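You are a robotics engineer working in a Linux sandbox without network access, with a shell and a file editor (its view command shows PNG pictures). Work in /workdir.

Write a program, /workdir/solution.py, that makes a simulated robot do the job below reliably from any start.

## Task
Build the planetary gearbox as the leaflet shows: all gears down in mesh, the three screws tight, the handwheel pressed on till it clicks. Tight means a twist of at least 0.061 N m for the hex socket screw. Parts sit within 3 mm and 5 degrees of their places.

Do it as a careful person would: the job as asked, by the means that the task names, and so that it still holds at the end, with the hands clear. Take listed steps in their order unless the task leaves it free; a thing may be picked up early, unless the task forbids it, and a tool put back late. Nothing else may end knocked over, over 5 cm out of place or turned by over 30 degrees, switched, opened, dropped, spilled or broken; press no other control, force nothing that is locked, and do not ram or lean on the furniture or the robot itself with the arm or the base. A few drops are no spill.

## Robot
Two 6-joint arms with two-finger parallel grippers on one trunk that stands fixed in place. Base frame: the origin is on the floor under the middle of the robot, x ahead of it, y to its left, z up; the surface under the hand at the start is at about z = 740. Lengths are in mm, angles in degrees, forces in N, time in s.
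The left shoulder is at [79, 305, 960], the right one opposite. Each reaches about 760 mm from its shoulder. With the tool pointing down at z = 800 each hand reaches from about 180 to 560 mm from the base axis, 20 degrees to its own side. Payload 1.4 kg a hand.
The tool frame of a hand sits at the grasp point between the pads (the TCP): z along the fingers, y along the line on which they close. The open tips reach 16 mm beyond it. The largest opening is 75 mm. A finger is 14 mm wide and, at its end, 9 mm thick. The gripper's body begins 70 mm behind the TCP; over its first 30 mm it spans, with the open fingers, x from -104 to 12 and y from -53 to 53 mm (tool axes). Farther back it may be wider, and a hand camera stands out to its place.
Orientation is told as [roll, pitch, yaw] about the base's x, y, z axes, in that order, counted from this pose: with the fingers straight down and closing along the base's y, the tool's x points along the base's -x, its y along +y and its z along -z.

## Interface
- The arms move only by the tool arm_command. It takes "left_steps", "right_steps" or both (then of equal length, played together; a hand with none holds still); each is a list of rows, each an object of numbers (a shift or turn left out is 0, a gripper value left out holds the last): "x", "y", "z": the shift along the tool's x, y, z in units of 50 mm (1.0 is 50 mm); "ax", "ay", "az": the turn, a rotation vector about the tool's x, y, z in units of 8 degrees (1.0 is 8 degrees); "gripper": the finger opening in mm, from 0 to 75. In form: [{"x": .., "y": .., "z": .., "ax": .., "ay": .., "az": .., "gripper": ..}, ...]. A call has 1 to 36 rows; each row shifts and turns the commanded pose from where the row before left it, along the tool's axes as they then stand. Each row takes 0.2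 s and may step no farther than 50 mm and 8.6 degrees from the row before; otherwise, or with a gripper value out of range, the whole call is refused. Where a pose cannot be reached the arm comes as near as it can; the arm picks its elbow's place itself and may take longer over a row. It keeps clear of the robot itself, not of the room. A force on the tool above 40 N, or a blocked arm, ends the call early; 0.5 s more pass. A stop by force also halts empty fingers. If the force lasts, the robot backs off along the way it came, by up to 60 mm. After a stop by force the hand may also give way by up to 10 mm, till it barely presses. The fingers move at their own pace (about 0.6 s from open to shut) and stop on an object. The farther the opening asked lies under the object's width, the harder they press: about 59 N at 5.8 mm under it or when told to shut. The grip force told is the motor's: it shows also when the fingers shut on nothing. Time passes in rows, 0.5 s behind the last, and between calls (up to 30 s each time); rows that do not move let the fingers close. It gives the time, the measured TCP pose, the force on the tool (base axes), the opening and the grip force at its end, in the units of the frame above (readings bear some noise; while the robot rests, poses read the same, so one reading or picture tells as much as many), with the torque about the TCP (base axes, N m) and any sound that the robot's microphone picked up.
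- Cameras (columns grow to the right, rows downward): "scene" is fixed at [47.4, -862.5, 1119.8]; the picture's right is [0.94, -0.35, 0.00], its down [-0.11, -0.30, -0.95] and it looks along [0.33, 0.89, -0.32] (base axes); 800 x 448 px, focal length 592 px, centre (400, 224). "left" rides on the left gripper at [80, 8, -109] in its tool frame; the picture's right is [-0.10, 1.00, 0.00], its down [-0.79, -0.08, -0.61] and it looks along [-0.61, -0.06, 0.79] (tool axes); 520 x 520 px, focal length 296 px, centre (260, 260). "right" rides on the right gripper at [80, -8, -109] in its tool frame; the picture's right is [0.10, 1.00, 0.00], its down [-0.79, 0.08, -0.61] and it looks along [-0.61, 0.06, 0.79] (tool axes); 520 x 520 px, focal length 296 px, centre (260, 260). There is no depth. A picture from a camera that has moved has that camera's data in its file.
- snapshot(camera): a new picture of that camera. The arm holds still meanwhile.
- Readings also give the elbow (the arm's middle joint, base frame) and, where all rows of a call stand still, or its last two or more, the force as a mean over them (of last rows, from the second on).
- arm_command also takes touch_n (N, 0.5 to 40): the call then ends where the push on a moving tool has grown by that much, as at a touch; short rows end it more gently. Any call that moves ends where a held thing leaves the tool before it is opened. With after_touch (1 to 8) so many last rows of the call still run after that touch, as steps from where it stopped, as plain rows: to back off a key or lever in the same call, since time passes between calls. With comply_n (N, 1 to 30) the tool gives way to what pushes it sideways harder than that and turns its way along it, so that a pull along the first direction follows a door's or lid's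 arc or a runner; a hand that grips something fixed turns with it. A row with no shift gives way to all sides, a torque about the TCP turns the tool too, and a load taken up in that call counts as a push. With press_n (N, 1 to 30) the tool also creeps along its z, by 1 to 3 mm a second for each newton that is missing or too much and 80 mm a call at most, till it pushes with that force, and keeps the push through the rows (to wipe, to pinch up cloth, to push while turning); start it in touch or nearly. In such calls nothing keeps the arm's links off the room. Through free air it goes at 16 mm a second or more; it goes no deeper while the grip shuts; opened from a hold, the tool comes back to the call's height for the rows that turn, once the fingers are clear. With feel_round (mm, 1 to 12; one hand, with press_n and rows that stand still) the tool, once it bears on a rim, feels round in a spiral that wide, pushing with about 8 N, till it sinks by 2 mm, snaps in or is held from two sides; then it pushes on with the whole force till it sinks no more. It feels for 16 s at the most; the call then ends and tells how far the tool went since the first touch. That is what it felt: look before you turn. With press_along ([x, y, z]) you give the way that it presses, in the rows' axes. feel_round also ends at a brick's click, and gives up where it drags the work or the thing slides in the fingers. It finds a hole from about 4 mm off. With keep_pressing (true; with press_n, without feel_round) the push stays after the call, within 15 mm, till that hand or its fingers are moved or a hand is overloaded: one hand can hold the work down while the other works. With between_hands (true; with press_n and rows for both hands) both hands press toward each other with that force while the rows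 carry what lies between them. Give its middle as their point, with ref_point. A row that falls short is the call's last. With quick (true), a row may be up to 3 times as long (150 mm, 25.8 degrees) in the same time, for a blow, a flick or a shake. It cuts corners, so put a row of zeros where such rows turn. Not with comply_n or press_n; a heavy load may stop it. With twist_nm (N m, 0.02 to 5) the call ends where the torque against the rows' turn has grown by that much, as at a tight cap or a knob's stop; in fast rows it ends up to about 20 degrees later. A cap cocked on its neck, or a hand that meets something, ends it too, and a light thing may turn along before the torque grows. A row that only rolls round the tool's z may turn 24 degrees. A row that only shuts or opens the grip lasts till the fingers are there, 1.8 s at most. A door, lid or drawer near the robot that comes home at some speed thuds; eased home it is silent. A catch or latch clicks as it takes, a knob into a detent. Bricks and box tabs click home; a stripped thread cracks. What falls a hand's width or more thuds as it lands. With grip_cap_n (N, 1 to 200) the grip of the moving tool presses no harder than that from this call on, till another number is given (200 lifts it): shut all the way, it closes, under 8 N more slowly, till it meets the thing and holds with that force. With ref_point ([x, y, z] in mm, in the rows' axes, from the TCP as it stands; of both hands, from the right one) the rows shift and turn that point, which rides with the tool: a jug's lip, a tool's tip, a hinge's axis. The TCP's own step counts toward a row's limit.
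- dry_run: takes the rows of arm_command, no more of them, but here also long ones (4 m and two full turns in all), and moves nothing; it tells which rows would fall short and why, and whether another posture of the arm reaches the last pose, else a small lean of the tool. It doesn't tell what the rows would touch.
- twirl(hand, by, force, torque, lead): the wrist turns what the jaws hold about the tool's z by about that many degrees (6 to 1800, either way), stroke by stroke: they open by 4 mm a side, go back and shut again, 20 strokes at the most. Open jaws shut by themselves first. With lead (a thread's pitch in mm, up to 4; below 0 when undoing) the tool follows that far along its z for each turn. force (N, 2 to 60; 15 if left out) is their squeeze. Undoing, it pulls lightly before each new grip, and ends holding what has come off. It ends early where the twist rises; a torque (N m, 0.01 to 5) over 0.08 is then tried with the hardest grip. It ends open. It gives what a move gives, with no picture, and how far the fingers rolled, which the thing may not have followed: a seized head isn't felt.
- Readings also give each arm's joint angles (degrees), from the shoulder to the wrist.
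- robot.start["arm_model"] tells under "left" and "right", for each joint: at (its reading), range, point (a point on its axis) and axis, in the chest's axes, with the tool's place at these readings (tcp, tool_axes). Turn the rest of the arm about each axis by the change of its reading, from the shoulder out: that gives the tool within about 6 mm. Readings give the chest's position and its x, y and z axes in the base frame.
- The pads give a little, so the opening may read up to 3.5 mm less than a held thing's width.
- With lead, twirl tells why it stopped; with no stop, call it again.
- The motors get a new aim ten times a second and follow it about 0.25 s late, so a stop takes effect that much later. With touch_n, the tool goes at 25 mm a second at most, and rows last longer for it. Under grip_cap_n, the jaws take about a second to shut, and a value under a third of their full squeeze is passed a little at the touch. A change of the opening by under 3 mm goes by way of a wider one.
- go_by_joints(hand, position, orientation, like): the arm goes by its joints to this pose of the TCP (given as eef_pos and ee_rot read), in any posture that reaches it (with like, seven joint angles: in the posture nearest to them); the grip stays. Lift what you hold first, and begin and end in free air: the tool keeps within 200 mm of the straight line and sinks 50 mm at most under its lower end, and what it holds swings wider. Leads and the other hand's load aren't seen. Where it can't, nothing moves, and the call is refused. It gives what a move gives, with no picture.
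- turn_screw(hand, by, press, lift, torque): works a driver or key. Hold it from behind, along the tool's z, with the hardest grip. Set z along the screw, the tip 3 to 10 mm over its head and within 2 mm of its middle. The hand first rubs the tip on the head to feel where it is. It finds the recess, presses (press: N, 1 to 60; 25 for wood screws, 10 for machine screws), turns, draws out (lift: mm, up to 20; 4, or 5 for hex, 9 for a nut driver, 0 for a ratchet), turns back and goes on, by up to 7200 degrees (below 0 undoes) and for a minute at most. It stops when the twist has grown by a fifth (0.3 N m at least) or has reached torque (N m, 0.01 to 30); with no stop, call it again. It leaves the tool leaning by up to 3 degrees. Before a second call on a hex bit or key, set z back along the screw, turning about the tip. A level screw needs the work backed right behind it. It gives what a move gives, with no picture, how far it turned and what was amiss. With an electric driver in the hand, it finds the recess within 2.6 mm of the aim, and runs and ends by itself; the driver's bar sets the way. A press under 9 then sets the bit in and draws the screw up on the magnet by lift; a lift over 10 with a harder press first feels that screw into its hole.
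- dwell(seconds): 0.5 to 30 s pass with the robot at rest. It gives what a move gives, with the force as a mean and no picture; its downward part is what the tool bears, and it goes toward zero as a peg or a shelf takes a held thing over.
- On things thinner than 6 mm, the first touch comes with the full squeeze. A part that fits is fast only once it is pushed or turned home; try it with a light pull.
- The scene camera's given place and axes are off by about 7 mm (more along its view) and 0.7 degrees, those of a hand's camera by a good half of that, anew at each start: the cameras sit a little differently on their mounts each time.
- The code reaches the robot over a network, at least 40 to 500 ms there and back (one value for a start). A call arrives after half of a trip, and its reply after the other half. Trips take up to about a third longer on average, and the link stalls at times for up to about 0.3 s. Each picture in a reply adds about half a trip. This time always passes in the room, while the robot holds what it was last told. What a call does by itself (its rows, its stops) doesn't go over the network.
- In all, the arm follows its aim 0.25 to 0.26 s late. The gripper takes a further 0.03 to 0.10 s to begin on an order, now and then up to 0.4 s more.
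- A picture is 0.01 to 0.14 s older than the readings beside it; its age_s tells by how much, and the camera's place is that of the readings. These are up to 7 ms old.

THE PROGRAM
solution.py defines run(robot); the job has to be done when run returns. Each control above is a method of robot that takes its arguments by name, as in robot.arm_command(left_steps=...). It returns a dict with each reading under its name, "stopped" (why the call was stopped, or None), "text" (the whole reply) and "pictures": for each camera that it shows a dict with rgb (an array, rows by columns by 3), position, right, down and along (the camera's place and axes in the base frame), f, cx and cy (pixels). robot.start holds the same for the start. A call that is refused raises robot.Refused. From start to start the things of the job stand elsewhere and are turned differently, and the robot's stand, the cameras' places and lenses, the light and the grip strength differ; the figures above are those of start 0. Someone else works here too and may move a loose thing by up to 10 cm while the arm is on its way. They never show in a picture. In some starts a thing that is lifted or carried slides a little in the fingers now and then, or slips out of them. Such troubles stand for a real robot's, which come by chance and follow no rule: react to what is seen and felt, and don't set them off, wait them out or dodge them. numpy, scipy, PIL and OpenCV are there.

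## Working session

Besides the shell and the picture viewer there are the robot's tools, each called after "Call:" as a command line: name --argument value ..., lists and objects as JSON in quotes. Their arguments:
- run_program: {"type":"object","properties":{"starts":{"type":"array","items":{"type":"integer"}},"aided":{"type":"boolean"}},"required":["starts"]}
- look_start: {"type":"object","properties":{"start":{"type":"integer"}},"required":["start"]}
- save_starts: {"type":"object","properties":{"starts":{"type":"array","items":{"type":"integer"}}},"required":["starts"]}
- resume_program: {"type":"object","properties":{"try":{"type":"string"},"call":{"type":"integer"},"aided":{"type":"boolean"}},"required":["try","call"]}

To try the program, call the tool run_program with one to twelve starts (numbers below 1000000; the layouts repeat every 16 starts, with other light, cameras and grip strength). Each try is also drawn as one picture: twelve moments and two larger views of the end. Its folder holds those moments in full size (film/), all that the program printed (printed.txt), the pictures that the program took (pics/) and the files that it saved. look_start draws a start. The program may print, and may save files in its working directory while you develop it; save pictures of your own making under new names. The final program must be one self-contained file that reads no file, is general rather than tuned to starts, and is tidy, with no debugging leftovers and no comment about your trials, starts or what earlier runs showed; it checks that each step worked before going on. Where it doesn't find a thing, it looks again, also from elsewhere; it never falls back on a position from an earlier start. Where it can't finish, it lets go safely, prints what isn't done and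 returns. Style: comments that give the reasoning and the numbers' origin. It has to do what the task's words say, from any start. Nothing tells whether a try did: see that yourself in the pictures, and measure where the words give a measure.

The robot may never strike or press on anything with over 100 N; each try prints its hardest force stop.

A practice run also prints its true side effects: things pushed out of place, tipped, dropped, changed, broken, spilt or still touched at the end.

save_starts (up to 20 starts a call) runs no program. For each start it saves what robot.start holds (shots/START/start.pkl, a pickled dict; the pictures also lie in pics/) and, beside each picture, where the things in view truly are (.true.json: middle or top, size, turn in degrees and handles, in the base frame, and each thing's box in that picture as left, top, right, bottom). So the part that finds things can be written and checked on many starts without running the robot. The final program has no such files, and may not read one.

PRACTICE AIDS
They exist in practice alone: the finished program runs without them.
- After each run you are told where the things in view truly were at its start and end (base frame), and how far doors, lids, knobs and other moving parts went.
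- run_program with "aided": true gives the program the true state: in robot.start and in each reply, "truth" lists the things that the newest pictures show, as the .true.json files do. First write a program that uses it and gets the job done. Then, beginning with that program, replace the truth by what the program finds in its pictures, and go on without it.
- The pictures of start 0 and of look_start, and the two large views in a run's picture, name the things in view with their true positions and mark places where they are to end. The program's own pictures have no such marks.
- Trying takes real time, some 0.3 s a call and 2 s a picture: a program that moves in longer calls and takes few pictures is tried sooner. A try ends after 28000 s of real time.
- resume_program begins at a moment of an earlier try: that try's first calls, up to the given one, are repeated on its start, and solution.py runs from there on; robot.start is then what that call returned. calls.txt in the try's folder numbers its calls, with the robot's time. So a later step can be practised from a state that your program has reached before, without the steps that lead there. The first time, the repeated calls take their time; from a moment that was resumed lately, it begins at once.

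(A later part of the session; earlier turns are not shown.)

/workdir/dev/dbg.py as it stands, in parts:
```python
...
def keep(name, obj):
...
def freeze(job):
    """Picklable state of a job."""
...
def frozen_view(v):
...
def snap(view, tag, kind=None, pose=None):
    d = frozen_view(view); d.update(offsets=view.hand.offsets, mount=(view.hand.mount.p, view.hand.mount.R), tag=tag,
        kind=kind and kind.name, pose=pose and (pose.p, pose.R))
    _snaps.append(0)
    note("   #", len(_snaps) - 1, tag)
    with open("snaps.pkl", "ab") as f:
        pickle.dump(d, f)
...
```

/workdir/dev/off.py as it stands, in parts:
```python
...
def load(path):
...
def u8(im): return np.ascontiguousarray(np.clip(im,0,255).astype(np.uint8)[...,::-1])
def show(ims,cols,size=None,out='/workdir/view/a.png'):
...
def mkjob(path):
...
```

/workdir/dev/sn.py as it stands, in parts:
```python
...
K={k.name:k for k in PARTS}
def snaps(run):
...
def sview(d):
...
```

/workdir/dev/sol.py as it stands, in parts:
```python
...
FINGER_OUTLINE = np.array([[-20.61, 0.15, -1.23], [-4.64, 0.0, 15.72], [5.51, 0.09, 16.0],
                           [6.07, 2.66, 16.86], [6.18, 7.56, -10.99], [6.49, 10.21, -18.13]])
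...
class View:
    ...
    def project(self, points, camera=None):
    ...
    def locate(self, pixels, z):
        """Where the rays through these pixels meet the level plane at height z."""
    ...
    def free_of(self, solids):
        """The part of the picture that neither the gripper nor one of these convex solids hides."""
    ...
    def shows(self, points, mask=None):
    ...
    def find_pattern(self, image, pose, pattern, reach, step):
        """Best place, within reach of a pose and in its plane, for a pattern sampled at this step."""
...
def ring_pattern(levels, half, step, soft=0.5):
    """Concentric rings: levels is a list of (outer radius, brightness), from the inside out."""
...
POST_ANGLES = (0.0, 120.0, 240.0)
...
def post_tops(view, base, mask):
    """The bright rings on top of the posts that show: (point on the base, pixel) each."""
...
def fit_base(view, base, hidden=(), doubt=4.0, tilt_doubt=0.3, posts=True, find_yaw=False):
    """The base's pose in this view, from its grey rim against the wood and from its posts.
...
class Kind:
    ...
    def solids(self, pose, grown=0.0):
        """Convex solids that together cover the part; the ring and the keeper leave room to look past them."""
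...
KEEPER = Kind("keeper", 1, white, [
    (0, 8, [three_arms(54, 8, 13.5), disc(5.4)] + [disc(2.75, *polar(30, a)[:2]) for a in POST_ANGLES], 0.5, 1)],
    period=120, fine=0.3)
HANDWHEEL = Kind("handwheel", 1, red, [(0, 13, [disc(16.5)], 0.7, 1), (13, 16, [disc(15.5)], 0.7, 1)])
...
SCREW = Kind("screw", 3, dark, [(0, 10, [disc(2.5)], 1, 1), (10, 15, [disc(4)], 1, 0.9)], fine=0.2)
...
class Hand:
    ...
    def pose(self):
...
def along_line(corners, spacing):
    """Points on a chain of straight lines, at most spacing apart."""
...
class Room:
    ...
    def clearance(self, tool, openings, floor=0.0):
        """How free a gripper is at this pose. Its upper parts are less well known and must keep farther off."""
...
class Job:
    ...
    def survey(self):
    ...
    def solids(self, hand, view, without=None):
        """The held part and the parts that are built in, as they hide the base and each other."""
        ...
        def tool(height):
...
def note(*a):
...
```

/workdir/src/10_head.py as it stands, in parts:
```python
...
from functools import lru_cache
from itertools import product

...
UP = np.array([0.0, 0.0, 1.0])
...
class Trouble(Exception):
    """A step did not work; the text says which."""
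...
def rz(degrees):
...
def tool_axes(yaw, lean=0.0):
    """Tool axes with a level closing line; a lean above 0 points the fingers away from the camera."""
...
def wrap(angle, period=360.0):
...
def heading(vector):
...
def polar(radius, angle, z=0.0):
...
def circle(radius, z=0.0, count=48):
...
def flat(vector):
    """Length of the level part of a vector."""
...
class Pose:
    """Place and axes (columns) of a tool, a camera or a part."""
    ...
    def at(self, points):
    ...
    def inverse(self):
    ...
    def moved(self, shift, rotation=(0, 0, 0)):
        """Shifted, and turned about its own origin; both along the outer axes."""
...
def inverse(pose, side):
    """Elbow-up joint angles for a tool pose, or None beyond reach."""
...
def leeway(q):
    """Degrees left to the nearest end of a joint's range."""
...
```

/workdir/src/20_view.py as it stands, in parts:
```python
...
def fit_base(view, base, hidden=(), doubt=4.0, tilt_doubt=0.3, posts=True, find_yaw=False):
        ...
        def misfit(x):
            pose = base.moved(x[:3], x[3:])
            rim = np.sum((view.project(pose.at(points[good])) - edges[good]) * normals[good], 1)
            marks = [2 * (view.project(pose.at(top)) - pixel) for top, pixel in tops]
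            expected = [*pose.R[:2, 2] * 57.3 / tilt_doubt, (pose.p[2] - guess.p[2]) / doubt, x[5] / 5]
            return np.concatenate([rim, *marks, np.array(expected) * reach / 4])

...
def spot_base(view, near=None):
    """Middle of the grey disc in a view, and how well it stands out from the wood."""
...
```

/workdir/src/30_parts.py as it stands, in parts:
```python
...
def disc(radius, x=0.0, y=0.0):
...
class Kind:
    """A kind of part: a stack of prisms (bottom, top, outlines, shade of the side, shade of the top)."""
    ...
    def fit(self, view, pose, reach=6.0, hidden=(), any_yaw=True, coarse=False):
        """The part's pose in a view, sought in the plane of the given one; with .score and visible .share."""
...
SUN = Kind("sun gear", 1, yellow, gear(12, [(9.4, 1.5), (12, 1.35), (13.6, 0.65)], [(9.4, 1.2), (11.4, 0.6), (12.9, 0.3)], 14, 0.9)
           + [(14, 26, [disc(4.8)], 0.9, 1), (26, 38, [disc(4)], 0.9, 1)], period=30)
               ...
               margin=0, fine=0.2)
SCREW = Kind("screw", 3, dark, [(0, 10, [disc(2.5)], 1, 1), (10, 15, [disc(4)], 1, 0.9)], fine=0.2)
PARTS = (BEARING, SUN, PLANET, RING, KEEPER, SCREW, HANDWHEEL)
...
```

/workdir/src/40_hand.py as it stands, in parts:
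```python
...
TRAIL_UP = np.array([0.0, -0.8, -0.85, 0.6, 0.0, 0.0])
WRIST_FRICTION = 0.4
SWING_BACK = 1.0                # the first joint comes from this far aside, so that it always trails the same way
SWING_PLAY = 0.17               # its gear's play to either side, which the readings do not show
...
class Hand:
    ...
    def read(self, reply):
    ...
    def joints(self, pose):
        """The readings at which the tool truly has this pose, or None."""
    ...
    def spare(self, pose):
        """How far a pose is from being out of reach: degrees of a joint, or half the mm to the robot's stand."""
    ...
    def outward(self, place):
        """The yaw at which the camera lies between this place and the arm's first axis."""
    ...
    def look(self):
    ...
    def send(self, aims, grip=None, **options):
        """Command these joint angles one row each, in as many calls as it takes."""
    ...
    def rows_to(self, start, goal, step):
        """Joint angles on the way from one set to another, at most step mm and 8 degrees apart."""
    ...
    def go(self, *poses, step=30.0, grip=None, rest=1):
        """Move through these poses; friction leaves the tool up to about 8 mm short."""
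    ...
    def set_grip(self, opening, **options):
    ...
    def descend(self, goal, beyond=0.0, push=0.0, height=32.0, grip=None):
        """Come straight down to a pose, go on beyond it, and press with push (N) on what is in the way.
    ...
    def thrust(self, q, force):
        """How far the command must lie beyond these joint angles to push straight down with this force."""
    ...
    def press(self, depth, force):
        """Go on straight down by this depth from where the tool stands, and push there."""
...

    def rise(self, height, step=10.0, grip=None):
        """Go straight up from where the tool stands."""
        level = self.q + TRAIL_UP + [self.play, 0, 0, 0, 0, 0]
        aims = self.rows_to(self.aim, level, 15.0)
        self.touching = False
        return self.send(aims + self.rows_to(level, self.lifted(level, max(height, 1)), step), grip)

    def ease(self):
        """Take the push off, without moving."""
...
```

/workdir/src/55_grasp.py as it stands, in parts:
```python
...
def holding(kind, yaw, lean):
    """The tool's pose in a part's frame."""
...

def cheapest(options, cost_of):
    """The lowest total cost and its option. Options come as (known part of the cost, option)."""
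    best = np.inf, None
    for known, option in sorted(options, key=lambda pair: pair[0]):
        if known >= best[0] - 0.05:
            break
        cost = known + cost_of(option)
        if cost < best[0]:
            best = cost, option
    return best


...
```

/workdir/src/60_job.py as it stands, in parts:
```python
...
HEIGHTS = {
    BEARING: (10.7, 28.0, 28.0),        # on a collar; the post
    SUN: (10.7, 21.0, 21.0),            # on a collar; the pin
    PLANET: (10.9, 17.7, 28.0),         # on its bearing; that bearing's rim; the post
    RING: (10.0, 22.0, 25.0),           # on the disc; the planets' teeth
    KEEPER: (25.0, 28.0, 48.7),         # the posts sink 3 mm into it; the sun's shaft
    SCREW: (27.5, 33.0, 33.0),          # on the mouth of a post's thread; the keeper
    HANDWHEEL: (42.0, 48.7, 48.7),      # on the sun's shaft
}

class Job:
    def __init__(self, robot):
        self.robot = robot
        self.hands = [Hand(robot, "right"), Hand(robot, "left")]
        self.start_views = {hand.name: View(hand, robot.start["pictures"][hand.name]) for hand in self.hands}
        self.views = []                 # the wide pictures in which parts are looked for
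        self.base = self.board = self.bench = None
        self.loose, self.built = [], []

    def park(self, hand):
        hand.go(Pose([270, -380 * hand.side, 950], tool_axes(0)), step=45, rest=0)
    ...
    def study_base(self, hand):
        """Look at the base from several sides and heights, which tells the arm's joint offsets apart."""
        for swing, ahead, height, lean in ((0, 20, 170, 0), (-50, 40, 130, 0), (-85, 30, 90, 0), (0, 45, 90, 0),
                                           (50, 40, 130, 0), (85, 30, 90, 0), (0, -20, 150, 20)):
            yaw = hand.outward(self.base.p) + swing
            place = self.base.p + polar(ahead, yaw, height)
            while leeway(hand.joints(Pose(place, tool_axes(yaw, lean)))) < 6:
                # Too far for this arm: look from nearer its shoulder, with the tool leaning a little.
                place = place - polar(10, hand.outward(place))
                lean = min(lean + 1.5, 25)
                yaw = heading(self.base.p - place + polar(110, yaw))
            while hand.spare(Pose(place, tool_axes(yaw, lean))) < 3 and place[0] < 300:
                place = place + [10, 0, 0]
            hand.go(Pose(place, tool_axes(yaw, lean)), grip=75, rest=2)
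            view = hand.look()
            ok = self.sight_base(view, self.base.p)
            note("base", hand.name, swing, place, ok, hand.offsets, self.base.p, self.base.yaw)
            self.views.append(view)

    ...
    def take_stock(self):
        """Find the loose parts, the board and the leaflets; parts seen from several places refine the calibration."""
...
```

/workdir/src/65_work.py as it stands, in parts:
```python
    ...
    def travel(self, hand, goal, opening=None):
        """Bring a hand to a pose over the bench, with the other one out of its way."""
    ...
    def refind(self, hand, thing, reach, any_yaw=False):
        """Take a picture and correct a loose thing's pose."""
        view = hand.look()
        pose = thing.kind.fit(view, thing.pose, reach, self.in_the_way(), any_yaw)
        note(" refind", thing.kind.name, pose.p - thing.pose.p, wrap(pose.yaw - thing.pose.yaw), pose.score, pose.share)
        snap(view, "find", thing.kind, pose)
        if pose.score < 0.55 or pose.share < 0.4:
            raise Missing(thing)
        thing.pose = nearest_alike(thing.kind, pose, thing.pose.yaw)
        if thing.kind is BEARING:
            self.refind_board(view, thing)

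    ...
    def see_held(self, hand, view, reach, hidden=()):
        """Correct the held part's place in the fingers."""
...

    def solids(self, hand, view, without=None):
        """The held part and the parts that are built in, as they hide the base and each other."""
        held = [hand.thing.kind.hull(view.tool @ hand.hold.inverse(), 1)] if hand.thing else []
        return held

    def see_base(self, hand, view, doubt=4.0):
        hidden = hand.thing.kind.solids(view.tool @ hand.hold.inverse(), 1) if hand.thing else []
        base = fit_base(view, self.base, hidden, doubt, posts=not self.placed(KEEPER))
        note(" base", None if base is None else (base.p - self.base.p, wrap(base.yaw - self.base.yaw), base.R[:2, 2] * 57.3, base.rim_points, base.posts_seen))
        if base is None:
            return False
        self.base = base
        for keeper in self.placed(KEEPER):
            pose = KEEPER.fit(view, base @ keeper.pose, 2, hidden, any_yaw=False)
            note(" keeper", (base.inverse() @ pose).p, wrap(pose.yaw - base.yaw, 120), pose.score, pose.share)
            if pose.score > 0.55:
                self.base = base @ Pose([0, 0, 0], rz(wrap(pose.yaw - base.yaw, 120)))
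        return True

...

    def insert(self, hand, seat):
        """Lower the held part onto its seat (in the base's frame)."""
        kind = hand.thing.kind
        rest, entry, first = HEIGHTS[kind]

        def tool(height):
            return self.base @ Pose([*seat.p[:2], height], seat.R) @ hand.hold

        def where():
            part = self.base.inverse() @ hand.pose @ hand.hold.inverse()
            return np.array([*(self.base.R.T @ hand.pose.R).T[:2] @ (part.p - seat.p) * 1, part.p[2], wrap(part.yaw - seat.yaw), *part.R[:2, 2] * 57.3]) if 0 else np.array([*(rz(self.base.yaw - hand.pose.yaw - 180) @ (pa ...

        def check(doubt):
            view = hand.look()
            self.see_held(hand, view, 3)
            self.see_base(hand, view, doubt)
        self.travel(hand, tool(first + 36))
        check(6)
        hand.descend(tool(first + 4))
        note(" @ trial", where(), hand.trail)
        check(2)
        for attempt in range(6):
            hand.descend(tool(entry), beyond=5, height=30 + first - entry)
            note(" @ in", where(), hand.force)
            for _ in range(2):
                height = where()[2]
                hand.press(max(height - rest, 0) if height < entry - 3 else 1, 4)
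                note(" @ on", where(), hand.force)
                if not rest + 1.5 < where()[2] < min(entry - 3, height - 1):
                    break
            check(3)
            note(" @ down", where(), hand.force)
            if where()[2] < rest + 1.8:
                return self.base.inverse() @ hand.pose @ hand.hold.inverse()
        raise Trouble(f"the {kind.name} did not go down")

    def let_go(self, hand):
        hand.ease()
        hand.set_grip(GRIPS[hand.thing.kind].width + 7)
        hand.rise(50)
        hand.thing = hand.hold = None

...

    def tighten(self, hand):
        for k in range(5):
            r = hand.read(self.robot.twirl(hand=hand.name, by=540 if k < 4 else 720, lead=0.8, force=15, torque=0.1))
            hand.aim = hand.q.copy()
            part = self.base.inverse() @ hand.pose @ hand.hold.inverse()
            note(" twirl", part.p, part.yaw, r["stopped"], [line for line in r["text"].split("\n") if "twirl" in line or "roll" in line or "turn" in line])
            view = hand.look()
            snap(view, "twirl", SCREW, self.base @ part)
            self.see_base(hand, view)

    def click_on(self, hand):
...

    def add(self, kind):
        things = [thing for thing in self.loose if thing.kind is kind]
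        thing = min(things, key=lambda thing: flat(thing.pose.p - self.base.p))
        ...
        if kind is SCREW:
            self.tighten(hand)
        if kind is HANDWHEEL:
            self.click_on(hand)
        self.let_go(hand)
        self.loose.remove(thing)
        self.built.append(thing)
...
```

View /workdir/view/a.png

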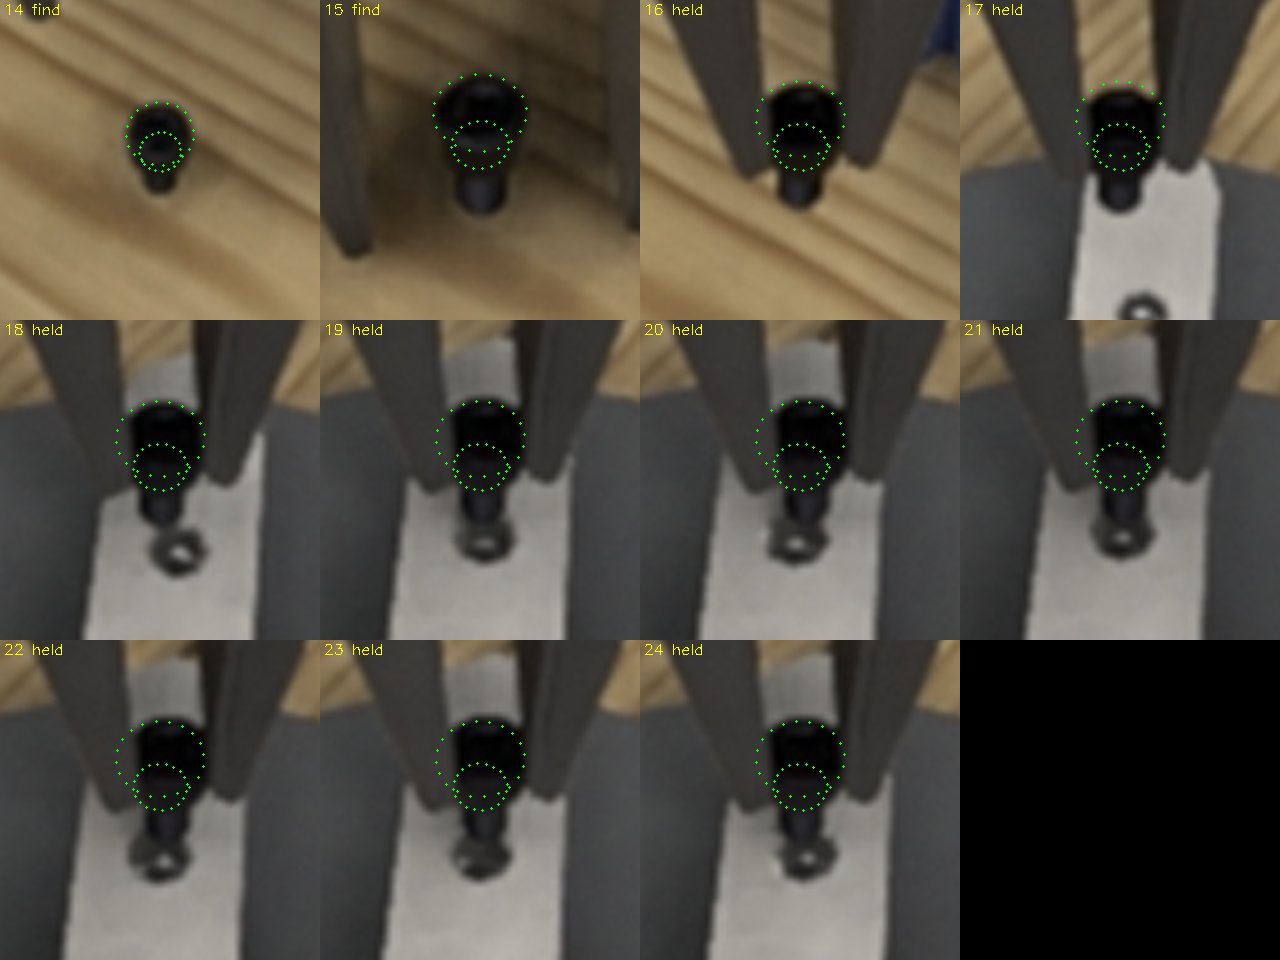

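```bash
cd /workdir/dev && cat > t21.py <<'E'
from sn import *
ims=[]
for run,idx in (('021_start55',(15,16,18,19)),('021_start49',(15,16,18,19))):
    D=snaps(run)
    for i in idx:
        d=D[i];v=sview(d);pose=Pose(*d['pose']);w=56;S=448
        c=v.project(pose.at([0,0,5]));M=np.array([[-S/w,0,S/2+c[0]*S/w],[0,-S/w,S/2+c[1]*S/w]])
        im=cv2.warpAffine(u8(255*(v.rgb/255)**0.55),M,(S,S),flags=cv2.INTER_CUBIC)
        def dots(P,col):
            for x,y in v.project(P)@M[:,:2].T+M[:,2]: cv2.circle(im,(int(round(x)),int(round(y))),1,col,-1)
        dots(pose.at(circle(2.5,0,16)),(0,0,255));dots(pose.at(circle(4,15,24)),(0,255,0));dots(pose.at(circle(4,10,24)),(255,255,0))
        for s in (1,-1): dots(v.tool.at(along_line((FINGER_OUTLINE+[0,v.opening/2,0])*[1,s,1],1.5)),(255,0,255))
        ims.append(im)
show(ims,4,320)
E
python3 t21.py
```

```text
(no output)
```

View /workdir/view/a.png

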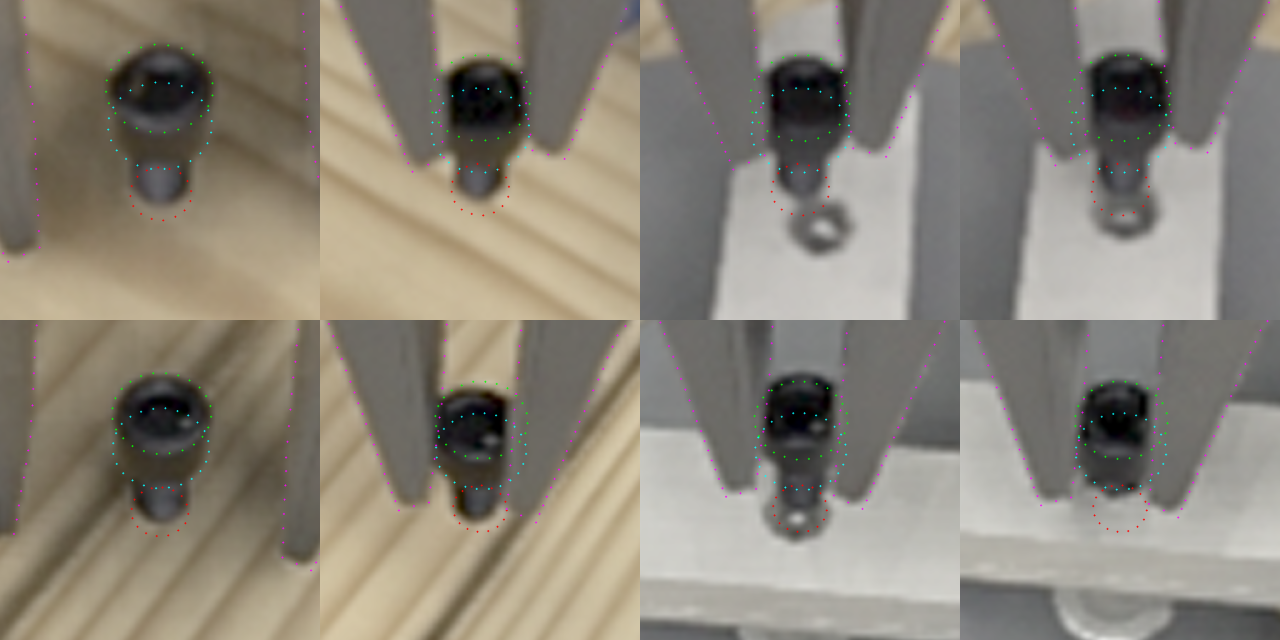

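```bash
cd /workdir/dev && cat > t22.py <<'E'
from sn import *
for run in sys.argv[1:]:
    D=snaps(run);S=pickle.load(open(f'/workdir/runs/{run}/survey.pkl','rb'));base=Pose(*S['state']['base'])
    for i,d in enumerate(D):
        if d['tag'] not in('held','after'):continue
        v=sview(d)
        if flat(v.tool.p-base.p)>50: continue
        k=K[d['kind']];hid=k.solids(Pose(*d['pose']),1) if d['tag']=='held' else []
        b=fit_base(v,base,hid,6,posts=False)
        if b is None: continue
        b2=fit_base(v,b,hid,2,posts=True) or b
        R=rz(-v.tool.yaw-180);out=[]
        mask=v.free_of(hid)
        for top,px in post_tops(v,b2,mask):
            P=b2.at(top);out.append((R@(v.locate(px,P[2])-P))[:2])
        hs=[]
        if k in (KEEPER,SCREW,HANDWHEEL) and (d['tag']=='after' or k is not KEEPER):
            g=v.rgb[...,:2].mean(2)
            for a in POST_ANGLES:
                P=b2@Pose(polar(30,a,34.5))
                if v.shows(P.at(circle(4,0,8)),mask).all():
                    p,s=v.find_pattern(g,P,ring_pattern([(1.4,.4),(2.75,0),(99,1)],4.8,.15),3,.15);hs.append(((R@(p-P.p))[:2],s))
        note(i,d['tag'],d['kind'],'h',v.tool.p[2]-b.p[2],'bz',b.p[2],b2.p[2],'tilt',(R@b2.R)[:2,2]*57.3,b2.rim_points,'posts',out,'holes',hs)
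        base=b2
E
python3 t22.py 021_start62 021_start55 | cut -c1-170
```

```text
3 held bearing h 76.58 bz 740.44 740.46 tilt [0.1 0.1] 81 posts [0.0 0.2] [-0.0 -0.0] [0.1 -0.1] holes 
4 held bearing h 49.47 bz 739.94 739.97 tilt [0.2 -0.1] 82 posts [0.1 0.4] [0.0 -0.0] holes 
5 held bearing h 27.81 bz 739.05 739.11 tilt [0.3 -0.2] 78 posts [0.1 0.5] [0.0 -0.0] holes 
6 after bearing h 76.78 bz 740.92 740.96 tilt [0.2 0.0] 82 posts [0.1 0.1] [0.0 -0.0] [0.0 -0.0] holes 
10 held bearing h 76.66 bz 740.61 740.61 tilt [0.5 0.1] 89 posts [-0.2 -0.6] holes 
11 held bearing h 48.95 bz 740.19 740.21 tilt [0.5 0.1] 85 posts  holes 
12 held bearing h 44.58 bz 739.44 739.44 tilt [0.5 0.0] 80 posts  holes 
13 held bearing h 27.21 bz 739.40 739.40 tilt [0.5 -0.0] 70 posts  holes 
14 after bearing h 76.12 bz 740.85 741.21 tilt [0.4 0.1] 92 posts [-0.2 -0.0] holes 
18 held bearing h 78.70 bz 740.67 740.68 tilt [-0.0 -0.2] 88 posts [0.0 -0.1] [-0.1 -0.4] holes 
19 held bearing h 49.92 bz 740.16 740.16 tilt [0.1 -0.2] 80 posts [0.0 -0.0] [0.0 -0.7] holes 
20 held bearing h 46.66 bz 739.15 739.17 tilt [0.1 -0.2] 79 posts [0.0 -0.0] [0.0 -0.7] holes 
21 held bearing h 29.54 bz 739.30 739.35 tilt [0.1 -0.3] 73 posts [0.0 -0.0] [0.1 -0.8] holes 
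22 after bearing h 78.77 bz 741.03 741.10 tilt [0.0 -0.2] 89 posts [0.1 -0.0] [-0.1 -0.5] [0.1 -0.3] holes 
26 held sun gear h 85.84 bz 740.75 740.73 tilt [0.0 -0.1] 88 posts [0.3 0.0] [-0.0 -0.0] [-0.0 -0.1] holes 
27 held sun gear h 57.60 bz 740.15 740.18 tilt [0.2 -0.1] 90 posts [0.5 0.0] [0.0 0.0] [0.1 -0.4] holes 
28 held sun gear h 43.20 bz 739.41 739.50 tilt [0.2 -0.1] 84 posts [0.0 0.0] [0.1 -0.4] holes 
29 after sun gear h 93.49 bz 740.87 740.92 tilt [0.2 -0.1] 92 posts [0.2 0.0] [0.0 -0.0] [0.0 -0.1] holes 
33 held planet h 88.21 bz 740.04 740.06 tilt [0.2 -0.0] 68 posts [0.2 0.1] [0.0 -0.0] holes 
34 held planet h 47.69 bz 739.73 739.76 tilt [0.2 -0.1] 68 posts [0.1 0.3] [0.0 -0.0] holes 
35 held planet h 34.00 bz 739.07 739.10 tilt [0.3 0.0] 66 posts [0.2 0.4] [0.0 0.0] holes 
36 held planet h 27.23 bz 739.46 739.47 tilt [0.3 -0.1] 70 posts [0.0 0.5] [0.0 -0.0] holes 
37 after planet h 76.57 bz 740.51 740.56 tilt [0.3 -0.0] 80 posts [0.0 0.2] [0.0 -0.0] [0.1 -0.1] holes 
41 held planet h 84.52 bz 740.07 740.04 tilt [0.5 0.0] 90 posts  holes 
42 held planet h 48.43 bz 740.01 740.01 tilt [0.5 0.0] 83 posts  holes 
43 held planet h 27.99 bz 739.72 739.73 tilt [0.4 -0.0] 62 posts  holes 
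44 held planet h 40.71 bz 739.33 739.32 tilt [0.4 -0.0] 66 posts  holes 
45 held planet h 40.38 bz 739.41 739.41 tilt [0.4 0.0] 66 posts  holes 
46 held planet h 40.23 bz 739.54 739.51 tilt [0.4 -0.0] 69 posts  holes 
47 held planet h 27.37 bz 739.13 739.13 tilt [0.4 0.0] 64 posts  holes 
48 after planet h 77.99 bz 740.56 740.93 tilt [0.5 -0.1] 89 posts [-0.1 -0.0] [0.1 -0.3] holes 
3 held sun gear h 90.41 bz 740.99 740.98 tilt [0.2 -0.6] 90 posts [0.0 -0.1] [-0.0 -0.2] holes 
4 held sun gear h 57.82 bz 740.19 740.26 tilt [0.2 -0.6] 81 posts [0.0 -0.0] [0.0 -0.3] holes 
5 held sun gear h 42.96 bz 739.20 739.27 tilt [0.3 -0.8] 79 posts [0.0 0.0] [0.0 -0.3] holes 
6 after sun gear h 90.97 bz 741.50 741.65 tilt [0.1 -0.6] 86 posts [0.3 0.1] [0.0 -0.1] [-0.0 -0.2] holes 
10 held keeper h 93.77 bz 741.14 741.15 tilt [0.0 0.4] 70 posts  holes 
11 held keeper h 71.40 bz 739.93 739.92 tilt [-0.0 0.5] 58 posts  holes 
12 held keeper h 42.55 bz 739.45 739.43 tilt [0.0 0.6] 72 posts  holes 
13 after keeper h 89.82 bz 741.00 740.98 tilt [0.0 0.3] 81 posts  holes [0.0 0.3] 0.94 [-1.1 0.4] 0.94 [-0.6 -0.6] 0.94
17 held screw h 92.69 bz 740.65 740.66 tilt [0.1 0.3] 79 posts  holes [0.1 0.2] 0.93 [-1.1 0.6] 0.94 [-0.7 -0.7] 0.94
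18 held screw h 67.92 bz 739.93 739.97 tilt [0.1 0.4] 74 posts  holes [0.4 0.3] 0.93 [-1.4 0.7] 0.95
19 held screw h 63.18 bz 738.74 738.74 tilt [0.2 0.4] 74 posts  holes [0.9 0.7] 0.94 [-1.3 0.7] 0.95
20 held screw h 63.19 bz 738.58 738.57 tilt [0.2 0.4] 76 posts  holes [1.2 0.8] 0.93 [-1.5 0.8] 0.93
21 held screw h 63.19 bz 738.74 738.73 tilt [0.2 0.5] 76 posts  holes [1.5 0.9] 0.93 [-1.8 0.9] 0.94
22 held screw h 63.20 bz 738.63 738.62 tilt [0.2 0.4] 77 posts  holes [1.6 1.1] 0.94 [-1.9 1.0] 0.93
23 held screw h 63.19 bz 738.68 738.65 tilt [0.1 0.4] 76 posts  holes [1.9 1.1] 0.94 [-2.2 1.2] 0.94
24 held screw h 63.19 bz 738.74 738.73 tilt [0.2 0.4] 72 posts  holes [2.0 1.0] 0.93 [-2.6 1.4] 0.94
```

```bash
cd /workdir
python3 - <<'E'
p='src/20_view.py';s=open(p).read()
s=s.replace("(pose.p[2] - guess.p[2]) / doubt, x[5] / 5]","(pose.p[2] - guess.p[2]) / doubt,\n                        x[5] / (5 if tops else 0.01)]")
open(p,'w').write(s)

p='src/30_parts.py';s=open(p).read()
s=s.replace('''SCREW = Kind("screw", 3, dark, [(0, 10, [disc(2.5)], 1, 1), (10, 15, [disc(4)], 1, 0.9)], fine=0.2)''',
'''SCREW = Kind("screw", 3, dark, [(0, 0.7, [disc(1.6)], 1, 1), (0.7, 1.4, [disc(2.1)], 1, 1), (1.4, 10, [disc(2.5)], 1, 1),
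                                (10, 14.5, [disc(4.1)], 1, 1), (14.5, 15, [disc(3.7)], 1, 1)], fine=0.2)
HEAD = Kind("screw's head", 3, dark, [(0, 4.5, [disc(4.1)], 1, 1), (4.5, 5, [disc(3.7)], 1, 1)], margin=2, fine=0.2)''')
open(p,'w').write(s)

p='src/60_job.py';s=open(p).read()
a=s.index("            yaw = hand.outward(self.base.p) + swing");b=s.index("            view = hand.look()\n            ok = self.sight_base")
s=s[:a]+'''            pose = vantage(hand, self.base.p, swing, ahead, height, lean)
            if pose is None:
                continue
            hand.go(pose, grip=75, rest=2)
'''+s[b:]
s=s.replace("swing, place, ok","swing, pose.p, ok")
s=s.replace('''    KEEPER: (25.0, 28.0, 48.7),         # the posts sink 3 mm into it; the sun's shaft
    SCREW: (27.5, 33.0, 33.0),          # on the mouth of a post's thread; the keeper
    HANDWHEEL: (42.0, 48.7, 48.7),      # on the sun's shaft''','''    KEEPER: (26.5, 28.0, 48.7),         # the posts sink 1.5 mm into it; the sun's shaft
    SCREW: (28.5, 34.5, 34.5),          # on the mouth of a post's thread; the keeper
    HANDWHEEL: (39.0, 48.7, 48.7),      # on the sun's shaft''')
open(p,'w').write(s)

p='src/55_grasp.py';s=open(p).read()
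s=s.replace('''def cheapest(''','''def vantage(hand, target, swing, ahead, height, lean):
    """A pose from which the camera looks at a target; as near to the wanted one as the arm gets, or None."""
    yaw = hand.outward(target) + swing
    place = target + polar(ahead, yaw, height)
    for _ in range(40):
        pose = Pose(place, tool_axes(yaw, lean))
        if hand.spare(pose) > 5:
            return pose
        if leeway(hand.joints(pose)) > 5:
            place = place + [10, 0, 0]          # too near the robot's stand
        else:
            place = place - polar(10, hand.outward(place))
            lean = min(lean + 1.5, 25)
            yaw = heading(target - place + polar(110, yaw))
    return None


def cheapest(''')
open(p,'w').write(s)

p='src/40_hand.py';s=open(p).read()
s=s.replace('''WRIST_FRICTION = 0.4
''','''FRICTION = np.array([0.35, 0.72, 0.6, 0.47, 0.4, 0.4])           # half the difference between the two
SAG = np.array([0.0, -0.07, -0.25, 0.12, 0.0, 0.0])              # their mean
''')
s=s.replace("WRIST_FRICTION","FRICTION[joint]")
s=s.replace('''    def rise(self,''','''    def follow(self, poses, push, **options):
        """Move through close poses with each joint's friction made up for, and push down meanwhile."""
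        aims, last = [self.aim], self.q
        for pose in poses:
            q = self.joints(pose)
            lead = FRICTION * np.clip((q - last) / 0.15, -1, 1)
            aims += self.rows_to(aims[-1], q + SAG + lead + self.thrust(q, push), 20.0)
            last = q
        self.touching = True
        return self.send(aims[1:], **options)

    def rise(self,''')
open(p,'w').write(s)

p='src/65_work.py';s=open(p).read()
a=s.index("    def solids(self");b=s.index("    def see_base(")
s=s[:a]+s[b:]
a=s.index("    def insert(self");b=s.index("    def let_go(")
s=s[:a]+'''    def insert(self, hand, seat):
        """Lower the held part onto its seat (in the base's frame)."""
        kind = hand.thing.kind
        rest, entry, first = HEIGHTS[kind]
        aside = np.zeros(3)

        def tool(height):
            return (self.base @ Pose([*seat.p[:2], height], seat.R) @ hand.hold).moved(aside)

        def part():
            return self.base.inverse() @ hand.pose @ hand.hold.inverse()

        def where():
            p = part()
            return np.array([*(rz(self.base.yaw - hand.pose.yaw - 180) @ (p.p - seat.p))[:2], p.p[2], wrap(p.yaw - seat.yaw), *p.R[:2, 2] * 57.3])

        def check(doubt, held=True):
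            view = hand.look()
            if held:
                self.see_held(hand, view, 3)
            else:
                snap(view, "held", kind, view.tool @ hand.hold.inverse())
            self.see_base(hand, view, doubt)
        self.travel(hand, tool(first + 36))
        check(6)
        hand.descend(tool(first + (9 if kind is SCREW else 4)))
        note(" @ trial", where(), hand.trail)
        check(2)
        note(" @ seen", where())
        for attempt, (along, across) in enumerate(SEARCH):
            dither = rz(hand.pose.yaw + 180) @ [along, across, 0]
            hand.descend(tool(entry).moved(dither), beyond=5, height=30 + first - entry)
            note(" @ in", where(), hand.force, "aside", rz(-hand.pose.yaw - 180) @ aside, along, across)
            for _ in range(2):
                height = part().p[2]
                hand.press(max(height - rest, 0) if height < entry - 3 else 1, 4)
                note(" @ on", where(), hand.force)
                if not rest + 1.5 < part().p[2] < min(entry - 3, height - 1):
                    break
            check(3, kind is not SCREW)
            note(" @ down", where(), hand.force)
            if part().p[2] < rest + 1.8:
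                return part()
            miss = self.base.R @ (part().p - seat.p) * [1, 1, 0] - dither
            aside = aside - 0.5 * miss * min(1.0, 2.0 / max(flat(miss), 0.1))
        raise Trouble(f"the {kind.name} did not go down")

'''+s[b:]
a=s.index("    def tighten(self");b=s.index("    def add(self")
s=s[:a]+'''    def stroke_plan(self, hand, seat):
        """The lean and the yaws, clockwise, of the longest stroke that the hand can make round a screw."""
        room, place = self.room(hand.thing), self.base.at([*seat.p[:2], KEEPER_TOP - 8.3])
        yaws = hand.outward(place) + np.arange(110, -111, -7.0)
        options = []
        for lean in (0, 7, 14, 21):
            tools = [Pose(place) @ holding(SCREW, yaw, lean) for yaw in yaws]
            free = [min(hand.spare(tool), hand.spare(tool.moved(UP * 35))) > 6
                    and room.clearance(tool, (8, SCREW_OPENING), self.base.p[2] + KEEPER_TOP + 1) > 2 for tool in tools]
            runs = [[yaw for yaw, _ in run] for good, run in groupby(zip(yaws, free), lambda pair: pair[1]) if good]
            options += [(len(run) - lean / 2, lean, run) for run in runs]
        if not options:
            raise Trouble("no hand can turn the screw")
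        return max(options)[1:]

    def head_height(self, view, seat, guess):
        """How high a screw's head stands above the keeper: it is seen from aside, and stays over its post."""
        for _ in range(2):
            head = self.base @ Pose([*seat.p[:2], KEEPER_TOP + guess])
            seen = HEAD.fit(view, head, 4)
            away = head.inverse().at(view.camera.p) - [0, 0, 2.5]
            guess += head.inverse().at(seen.p)[:2] @ away[:2] / (away[:2] @ away[:2]) * -away[2]
        snap(view, "head", SCREW, seen @ Pose([0, 0, -10]))
        return guess, seen.score

    def tighten(self, hand, seat):
        lean, yaws = self.stroke_plan(hand, seat)
        note(" strokes", lean, len(yaws) * 7, yaws[0] - hand.outward(self.base.p))
        height = 4.0

        def stroke(angles, push):
            axis = Pose(self.base.at([*seat.p[:2], KEEPER_TOP]))
            hold = axis.inverse() @ hand.pose
            for k in range(0, len(angles), 8):
                r = hand.follow([axis @ Pose([0, 0, 0], rz(angle)) @ hold for angle in angles[k:k + 8]], push)
                now = (axis @ Pose([0, 0, 0], rz(angles[k:k + 8][-1])) @ hold)
                note("   turn", angles[k:k + 8][-1], hand.pose.p - now.p, "lag", hand.aim - hand.q, hand.force, r[hand.name + "_moment"], hand.opening, r[hand.name + "_finger_force"])
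        hand.set_grip(0, grip_cap_n=12)
        stroke(np.arange(-7, wrap(yaws[-1] - hand.pose.yaw - 180), -7), 4)
        hand.thing = None
        for count, cap in enumerate([12] * 14 + [20, 30, 59]):
            hand.ease()
            hand.set_grip(SCREW_OPENING)
            view = hand.look()
            yaw = self.base.yaw
            self.see_base(hand, view)
            height, score = self.head_height(view, seat, np.clip(height, 0, 5))
            note(" stroke", count, "cap", cap, "base turned", wrap(self.base.yaw - yaw), "head", height, score, "t", hand.reply["time_s"])
            place = self.base.at([*seat.p[:2], KEEPER_TOP - 8.3 + 0.3 * np.clip(height, 0, 5)])
            goal = Pose(place) @ holding(SCREW, yaws[0], lean)
            for _ in range(3):
                hand.descend(goal, height=28)
                off = (goal.inverse() @ hand.pose).p
                note("  regrip", off, hand.trail, "t", hand.reply["time_s"])
                if abs(off[0]) < 2 and abs(off[1]) < 2 and abs(off[2]) < 1.2:
                    break
                hand.touching = True
            hand.set_grip(0, grip_cap_n=cap)
            stroke(np.array(yaws[1:] if cap < 15 else yaws[1:5]) - yaws[0], 4)
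        hand.ease()
        hand.set_grip(SCREW_OPENING, grip_cap_n=200)
        self.see_base(hand, hand.look())

'''+s[b:]
s=s.replace('''            self.tighten(hand)
        if kind is HANDWHEEL:
            self.click_on(hand)
''','''            self.tighten(hand, seat)
            hand.thing = thing
''')
open(p,'w').write(s)
p='src/60_job.py';s=open(p).read()
s=s.replace('''

class Job:''','''KEEPER_TOP = HEIGHTS[KEEPER][0] + KEEPER.height
SCREW_OPENING = 20.0
# Where a part is aimed from try to try (mm along the camera's view and across it).
SEARCH = [(0, 0), (0, 0), (-0.7, 0), (0.7, 0), (0, 0), (0, 0.7), (0, -0.7), (-1.4, 0), (1.4, 0), (0, 0)]


class Job:''')
open(p,'w').write(s)
p='src/10_head.py';s=open(p).read()
s=s.replace("import product","import groupby, product")
open(p,'w').write(s)
E
cat > dev/r6.py <<'E'
def run(robot):
    import traceback
    cv2.setNumThreads(1)
    job = Job(robot); job.survey(); job.take_stock()
    keep("survey", dict(state=freeze(job), views=[frozen_view(v) for v in job.views]))
    for kind in [SUN, KEEPER, SCREW]:
        try:
            job.add(kind)
        except Exception:
            note(traceback.format_exc()); print(kind.name, "failed"); break
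        print(kind.name, job.hands[0].reply["time_s"])
E
dev/build.sh dev/dbg.py dev/r6.py; cd dev; cat > t23.py <<'E'
from sn import *
job=mkjob('/workdir/runs/021_start49/survey.pkl');job.take_stock()
D=snaps('021_start49')
for i in (20,21,22,25,32):
    v=sview(D[i]);v.hand=job.hands[0];
    if i>20: job.base=Pose([418,-135,740],job.base.R)
    b,_=spot_base(v,job.base.p);b=fit_base(v,Pose(b.p,job.base.R),doubt=10,posts=False)
    if b is None: continue
    job.base=b;k=KEEPER.fit(v,b@Pose([0,0,26.5]),4);job.base=b@Pose([0,0,0],rz(wrap(k.yaw-b.yaw,120)))
    for a in POST_ANGLES: print(i,job.head_height(v,Pose(polar(30,a)),3))
job=mkjob('/workdir/runs/021_start49/survey.pkl');job.take_stock()
for h in job.hands:
    for a in POST_ANGLES:
        t=time.time()
        try: l,y=job.stroke_plan(h,Pose(polar(30,a)));print(h.name,l,len(y)*7,time.time()-t)
        except Trouble as e: print(e)
E
sed -i 's/open("snaps.pkl", "ab")/open("snaps.pkl" if __name__ != "sol" else "\/dev\/null", "ab")/' dbg.py; ./build.sh dev/dbg.py dev/r6.py; python3 t23.py | grep -v 'stock\|#'
```

```text
board [477.0 -374.9 740.0] 0.00 [480.8 -382.8 740.0] 1.92 0.77 [481.2 -380.2 740.0] 1.67 0.74 [481.4 -380.9 740.0] 1.84 0.85 [479.7 -383.4 740.0] 2.17 0.89
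20 (np.float64(2.1079774377749043), 0.9462225437164307)
20 (np.float64(-5.17812981464813), 0.7310879230499268)
20 (np.float64(-0.04006066036784148), 0.8431858420372009)
21 (np.float64(1.0978174103006513), 0.9343737363815308)
21 (np.float64(-5.568820196077009), 0.6977851390838623)
21 (np.float64(-5.2294538418481356), 0.6868919730186462)
22 (np.float64(1.6534417428359487), 0.8574247360229492)
22 (np.float64(11.572543751075138), 0.0)
22 (np.float64(15.539104006472243), 0.0)
25 (np.float64(1.3659751683020256), 0.9444524645805359)
25 (np.float64(15.117710816795487), 0.0)
25 (np.float64(20.009181392402052), 0.0)
32 (np.float64(1.1766952702597175), 0.965110719203949)
32 (np.float64(1.538549600533166), 0.7044951915740967)
32 (np.float64(-5.427874462260766), 0.7000405192375183)
board [477.0 -374.9 740.0] 0.00 [480.8 -382.8 740.0] 1.92 0.77 [481.2 -380.2 740.0] 1.67 0.74 [481.4 -380.9 740.0] 1.84 0.85 [479.7 -383.4 740.0] 2.17 0.89
right 0 224 0.23287224769592285
right 0 224 0.2195897102355957
right 0 224 0.21755409240722656
left 14 189 0.16237211227416992
left 21 84 0.07681941986083984
left 21 42 0.069244384765625
```

Call:
run_program --starts '[68,65,71,59]'

```text
start 68: the program ran to its end; ended at 248 s after 125 calls; force stops 0; side effects: none; picture: runs/022_start68/film.png
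truly, at the start (base frame, mm): gearbox base middle [302.0, -154.0, 754.0], turned 23.0 degrees; ball bearing middle [435.0, -244.0, 761.0], turned -90.0 degrees; planet gear middle [261.0, 249.0, 747.0], turned 37.0 degrees; ball bearing middle [418.0, -291.0, 755.0], turned -85.0 degrees; planet gear middle [504.0, 79.0, 747.0], turned -77.0 degrees; ball bearing middle [413.0, -334.0, 755.0], turned -86.0 degrees; planet gear middle [550.0, 215.0, 747.0], turned -35.0 degrees; sun gear middle [298.0, -375.0, 759.0], turned 34.0 degrees; ring gear middle [298.0, 99.0, 747.0], turned 31.0 degrees; three-armed keeper middle [476.0, -40.0, 744.0], turned -23.0 degrees; hex socket screw middle [340.0, -352.0, 747.0], turned -125.0 degrees; hex socket screw middle [443.0, -65.0, 747.0], turned -123.0 degrees; hex socket screw middle [511.0, -242.0, 747.0], turned 107.0 degrees; handwheel middle [456.0, -165.0, 748.0], turned 6.0 degrees; tee handle hex key middle [420.0, -391.0, 813.0], turned 0.0 degrees; model plinth middle [371.0, 412.0, 749.0], turned -90.0 degrees
truly, at the end (base frame, mm): gearbox base middle [302.0, -154.0, 754.0], turned 23.0 degrees; planet gear middle [261.0, 249.0, 747.0], turned 37.0 degrees; ball bearing middle [418.0, -291.0, 755.0], turned -85.0 degrees; planet gear middle [504.0, 79.0, 747.0], turned -77.0 degrees; ball bearing middle [413.0, -334.0, 755.0], turned -86.0 degrees; planet gear middle [550.0, 215.0, 747.0], turned -35.0 degrees; sun gear middle [302.0, -154.0, 770.0], turned 143.0 degrees; ring gear middle [298.0, 99.0, 747.0], turned 31.0 degrees; three-armed keeper middle [297.0, -143.0, 770.0], turned 23.0 degrees; hex socket screw middle [455.0, -108.0, 743.0], turned -129.0 degrees; handwheel middle [456.0,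 -165.0, 748.0], turned 6.0 degrees; model plinth middle [371.0, 412.0, 749.0], turned -90.0 degrees; planetary gearbox leaflet middle [680.0, -58.0, 873.0], turned -90.0 degrees; tee handle hex key middle [420.0, -391.0, 813.0], turned 0.0 degrees; shoulder rib middle [287.0, 659.0, 776.0], turned -90.0 degrees; belly rib middle [399.0, 661.0, 785.0], turned -90.0 degrees
sun gear 191.0
keeper 239.7
screw failed

start 65: the program ran to its end; ended at 654 s after 363 calls; force stops 0; side effects: none; picture: runs/022_start65/film.png
truly, at the start (base frame, mm): gearbox base middle [408.0, -127.0, 754.0], turned -94.0 degrees; ball bearing middle [485.0, -244.0, 761.0], turned -90.0 degrees; planet gear middle [379.0, 258.0, 747.0], turned -116.0 degrees; ball bearing middle [457.0, -285.0, 755.0], turned -86.0 degrees; planet gear middle [575.0, 200.0, 747.0], turned -175.0 degrees; ball bearing middle [470.0, -350.0, 755.0], turned -88.0 degrees; planet gear middle [534.0, 137.0, 747.0], turned 127.0 degrees; sun gear middle [543.0, -255.0, 759.0], turned -139.0 degrees; ring gear middle [350.0, 53.0, 747.0], turned 61.0 degrees; three-armed keeper middle [502.0, 5.0, 744.0], turned -180.0 degrees; hex socket screw middle [530.0, -140.0, 747.0], turned -85.0 degrees; hex socket screw middle [461.0, -450.0, 747.0], turned -52.0 degrees; hex socket screw middle [379.0, -247.0, 747.0], turned -123.0 degrees; handwheel middle [327.0, -299.0, 748.0], turned 128.0 degrees; tee handle hex key middle [470.0, -391.0, 813.0], turned 0.0 degrees; model plinth middle [421.0, 412.0, 749.0], turned -90.0 degrees
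truly, at the end (base frame, mm): gearbox base middle [408.0, -119.0, 754.0], turned -119.0 degrees; planet gear middle [379.0, 258.0, 747.0], turned -116.0 degrees; planet gear middle [575.0, 200.0, 747.0], turned -175.0 degrees; ball bearing middle [470.0, -350.0, 755.0], turned -88.0 degrees; planet gear middle [534.0, 137.0, 747.0], turned 127.0 degrees; sun gear middle [408.0, -119.0, 770.0], turned 152.0 degrees; ring gear middle [350.0, 53.0, 747.0], turned 61.0 degrees; three-armed keeper middle [408.0, -107.0, 770.0], turned 1.0 degrees; hex socket screw middle [434.0, -134.0, 772.0], turned 126.0 degrees; model plinth middle [421.0, 412.0, 749.0], turned -90.0 degrees; planetary gearbox leaflet middle [711.0, -130.0, 873.0], turned -92.0 degrees; tee handle hex key middle [470.0, -391.0, 813.0], turned 0.0 degrees; shoulder rib middle [337.0, 659.0, 776.0], turned -90.0 degrees; belly rib middle [449.0, 661.0, 785.0], turned -90.0 degrees; hind leg piece middle [505.0, 667.0, 790.0], turned -90.0 degrees; horn piece middle [449.0, 746.0, 779.0], turned -90.0 degrees
sun gear 173.7
keeper 220.1
screw 653.2

start 71: the program ran to its end; ended at 588 s after 345 calls; force stops 0; side effects: none; picture: runs/022_start71/film.png
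truly, at the start (base frame, mm): gearbox base middle [352.0, 19.0, 754.0], turned 93.0 degrees; ball bearing middle [444.0, -111.0, 755.0], turned -97.0 degrees; planet gear middle [364.0, 316.0, 747.0], turned 92.0 degrees; ball bearing middle [485.0, -140.0, 761.0], turned -90.0 degrees; planet gear middle [477.0, 331.0, 747.0], turned -131.0 degrees; ball bearing middle [467.0, -197.0, 755.0], turned -112.0 degrees; planet gear middle [534.0, 25.0, 747.0], turned 49.0 degrees; sun gear middle [338.0, -89.0, 759.0], turned 148.0 degrees; ring gear middle [382.0, 194.0, 747.0], turned -103.0 degrees; three-armed keeper middle [526.0, 148.0, 744.0], turned 6.0 degrees; hex socket screw middle [558.0, -78.0, 747.0], turned -164.0 degrees; handwheel middle [387.0, -266.0, 748.0], turned 44.0 degrees; tee handle hex key middle [470.0, -241.0, 813.0], turned 0.0 degrees; planetary gearbox leaflet middle [721.0, 165.0, 873.0], turned -86.0 degrees
truly, at the end (base frame, mm): gearbox base middle [349.0, 21.0, 754.0], turned 79.0 degrees; ball bearing middle [444.0, -111.0, 755.0], turned -97.0 degrees; planet gear middle [364.0, 316.0, 747.0], turned 92.0 degrees; ball bearing middle [485.0, -140.0, 761.0], turned -90.0 degrees; planet gear middle [477.0, 331.0, 747.0], turned -131.0 degrees; ball bearing middle [467.0, -197.0, 755.0], turned -112.0 degrees; planet gear middle [534.0, 25.0, 747.0], turned 49.0 degrees; sun gear middle [349.0, 21.0, 770.0], turned 166.0 degrees; ring gear middle [382.0, 194.0, 747.0], turned -103.0 degrees; three-armed keeper middle [353.0, 10.0, 770.0], turned -161.0 degrees; hex socket screw middle [486.0, 281.0, 747.0], turned -6.0 degrees; hex socket screw middle [358.0, -7.0, 772.0], turned 3.0 degrees; hex socket screw middle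 [558.0, -78.0, 747.0], turned -164.0 degrees; handwheel middle [387.0, -266.0, 748.0], turned 44.0 degrees; tee handle hex key middle [470.0, -241.0, 813.0], turned 0.0 degrees; planetary gearbox leaflet middle [721.0, 165.0, 873.0], turned -86.0 degrees
sun gear 167.1
keeper 172.3
screw 172.3

start 59: the program ran to its end; ended at 669 s after 361 calls; force stops 0; side effects: none; picture: runs/022_start59/film.png
truly, at the start (base frame, mm): gearbox base middle [411.0, 16.0, 754.0], turned -90.0 degrees; ball bearing middle [495.0, -143.0, 755.0], turned -91.0 degrees; planet gear middle [384.0, 309.0, 747.0], turned 170.0 degrees; ball bearing middle [538.0, -111.0, 755.0], turned -93.0 degrees; planet gear middle [492.0, 357.0, 747.0], turned 61.0 degrees; ball bearing middle [505.0, -198.0, 755.0], turned -63.0 degrees; planet gear middle [555.0, 213.0, 747.0], turned -65.0 degrees; sun gear middle [433.0, -115.0, 759.0], turned 61.0 degrees; ring gear middle [403.0, 170.0, 747.0], turned 100.0 degrees; three-armed keeper middle [597.0, 78.0, 744.0], turned -87.0 degrees; hex socket screw middle [345.0, -221.0, 747.0], turned 154.0 degrees; hex socket screw middle [593.0, -216.0, 747.0], turned 32.0 degrees; hex socket screw middle [505.0, 108.0, 747.0], turned 48.0 degrees; handwheel middle [608.0, -85.0, 748.0], turned -18.0 degrees; tee handle hex key middle [520.0, -241.0, 813.0], turned 0.0 degrees
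truly, at the end (base frame, mm): gearbox base middle [406.0, 16.0, 754.0], turned -109.0 degrees; ball bearing middle [495.0, -143.0, 755.0], turned -91.0 degrees; planet gear middle [384.0, 309.0, 747.0], turned 170.0 degrees; ball bearing middle [538.0, -111.0, 755.0], turned -93.0 degrees; planet gear middle [492.0, 357.0, 747.0], turned 61.0 degrees; ball bearing middle [505.0, -198.0, 755.0], turned -63.0 degrees; planet gear middle [555.0, 213.0, 747.0], turned -65.0 degrees; sun gear middle [405.0, 16.0, 770.0], turned 57.0 degrees; ring gear middle [403.0, 170.0, 747.0], turned 100.0 degrees; three-armed keeper middle [416.0, 11.0, 772.0], turned -113.0 degrees; hex socket screw middle [345.0, -221.0, 747.0], turned 154.0 degrees; hex socket screw middle [401.0, 46.0, 772.0], turned 30.0 degrees; handwheel middle [608.0, -85.0, 748.0], turned -18.0 degrees; tee handle hex key middle [520.0, -241.0, 813.0], turned 0.0 degrees; planetary gearbox leaflet middle [778.0, 0.0, 873.0], turned -94.0 degrees
sun gear 181.9
keeper 187.7
screw 187.7
```

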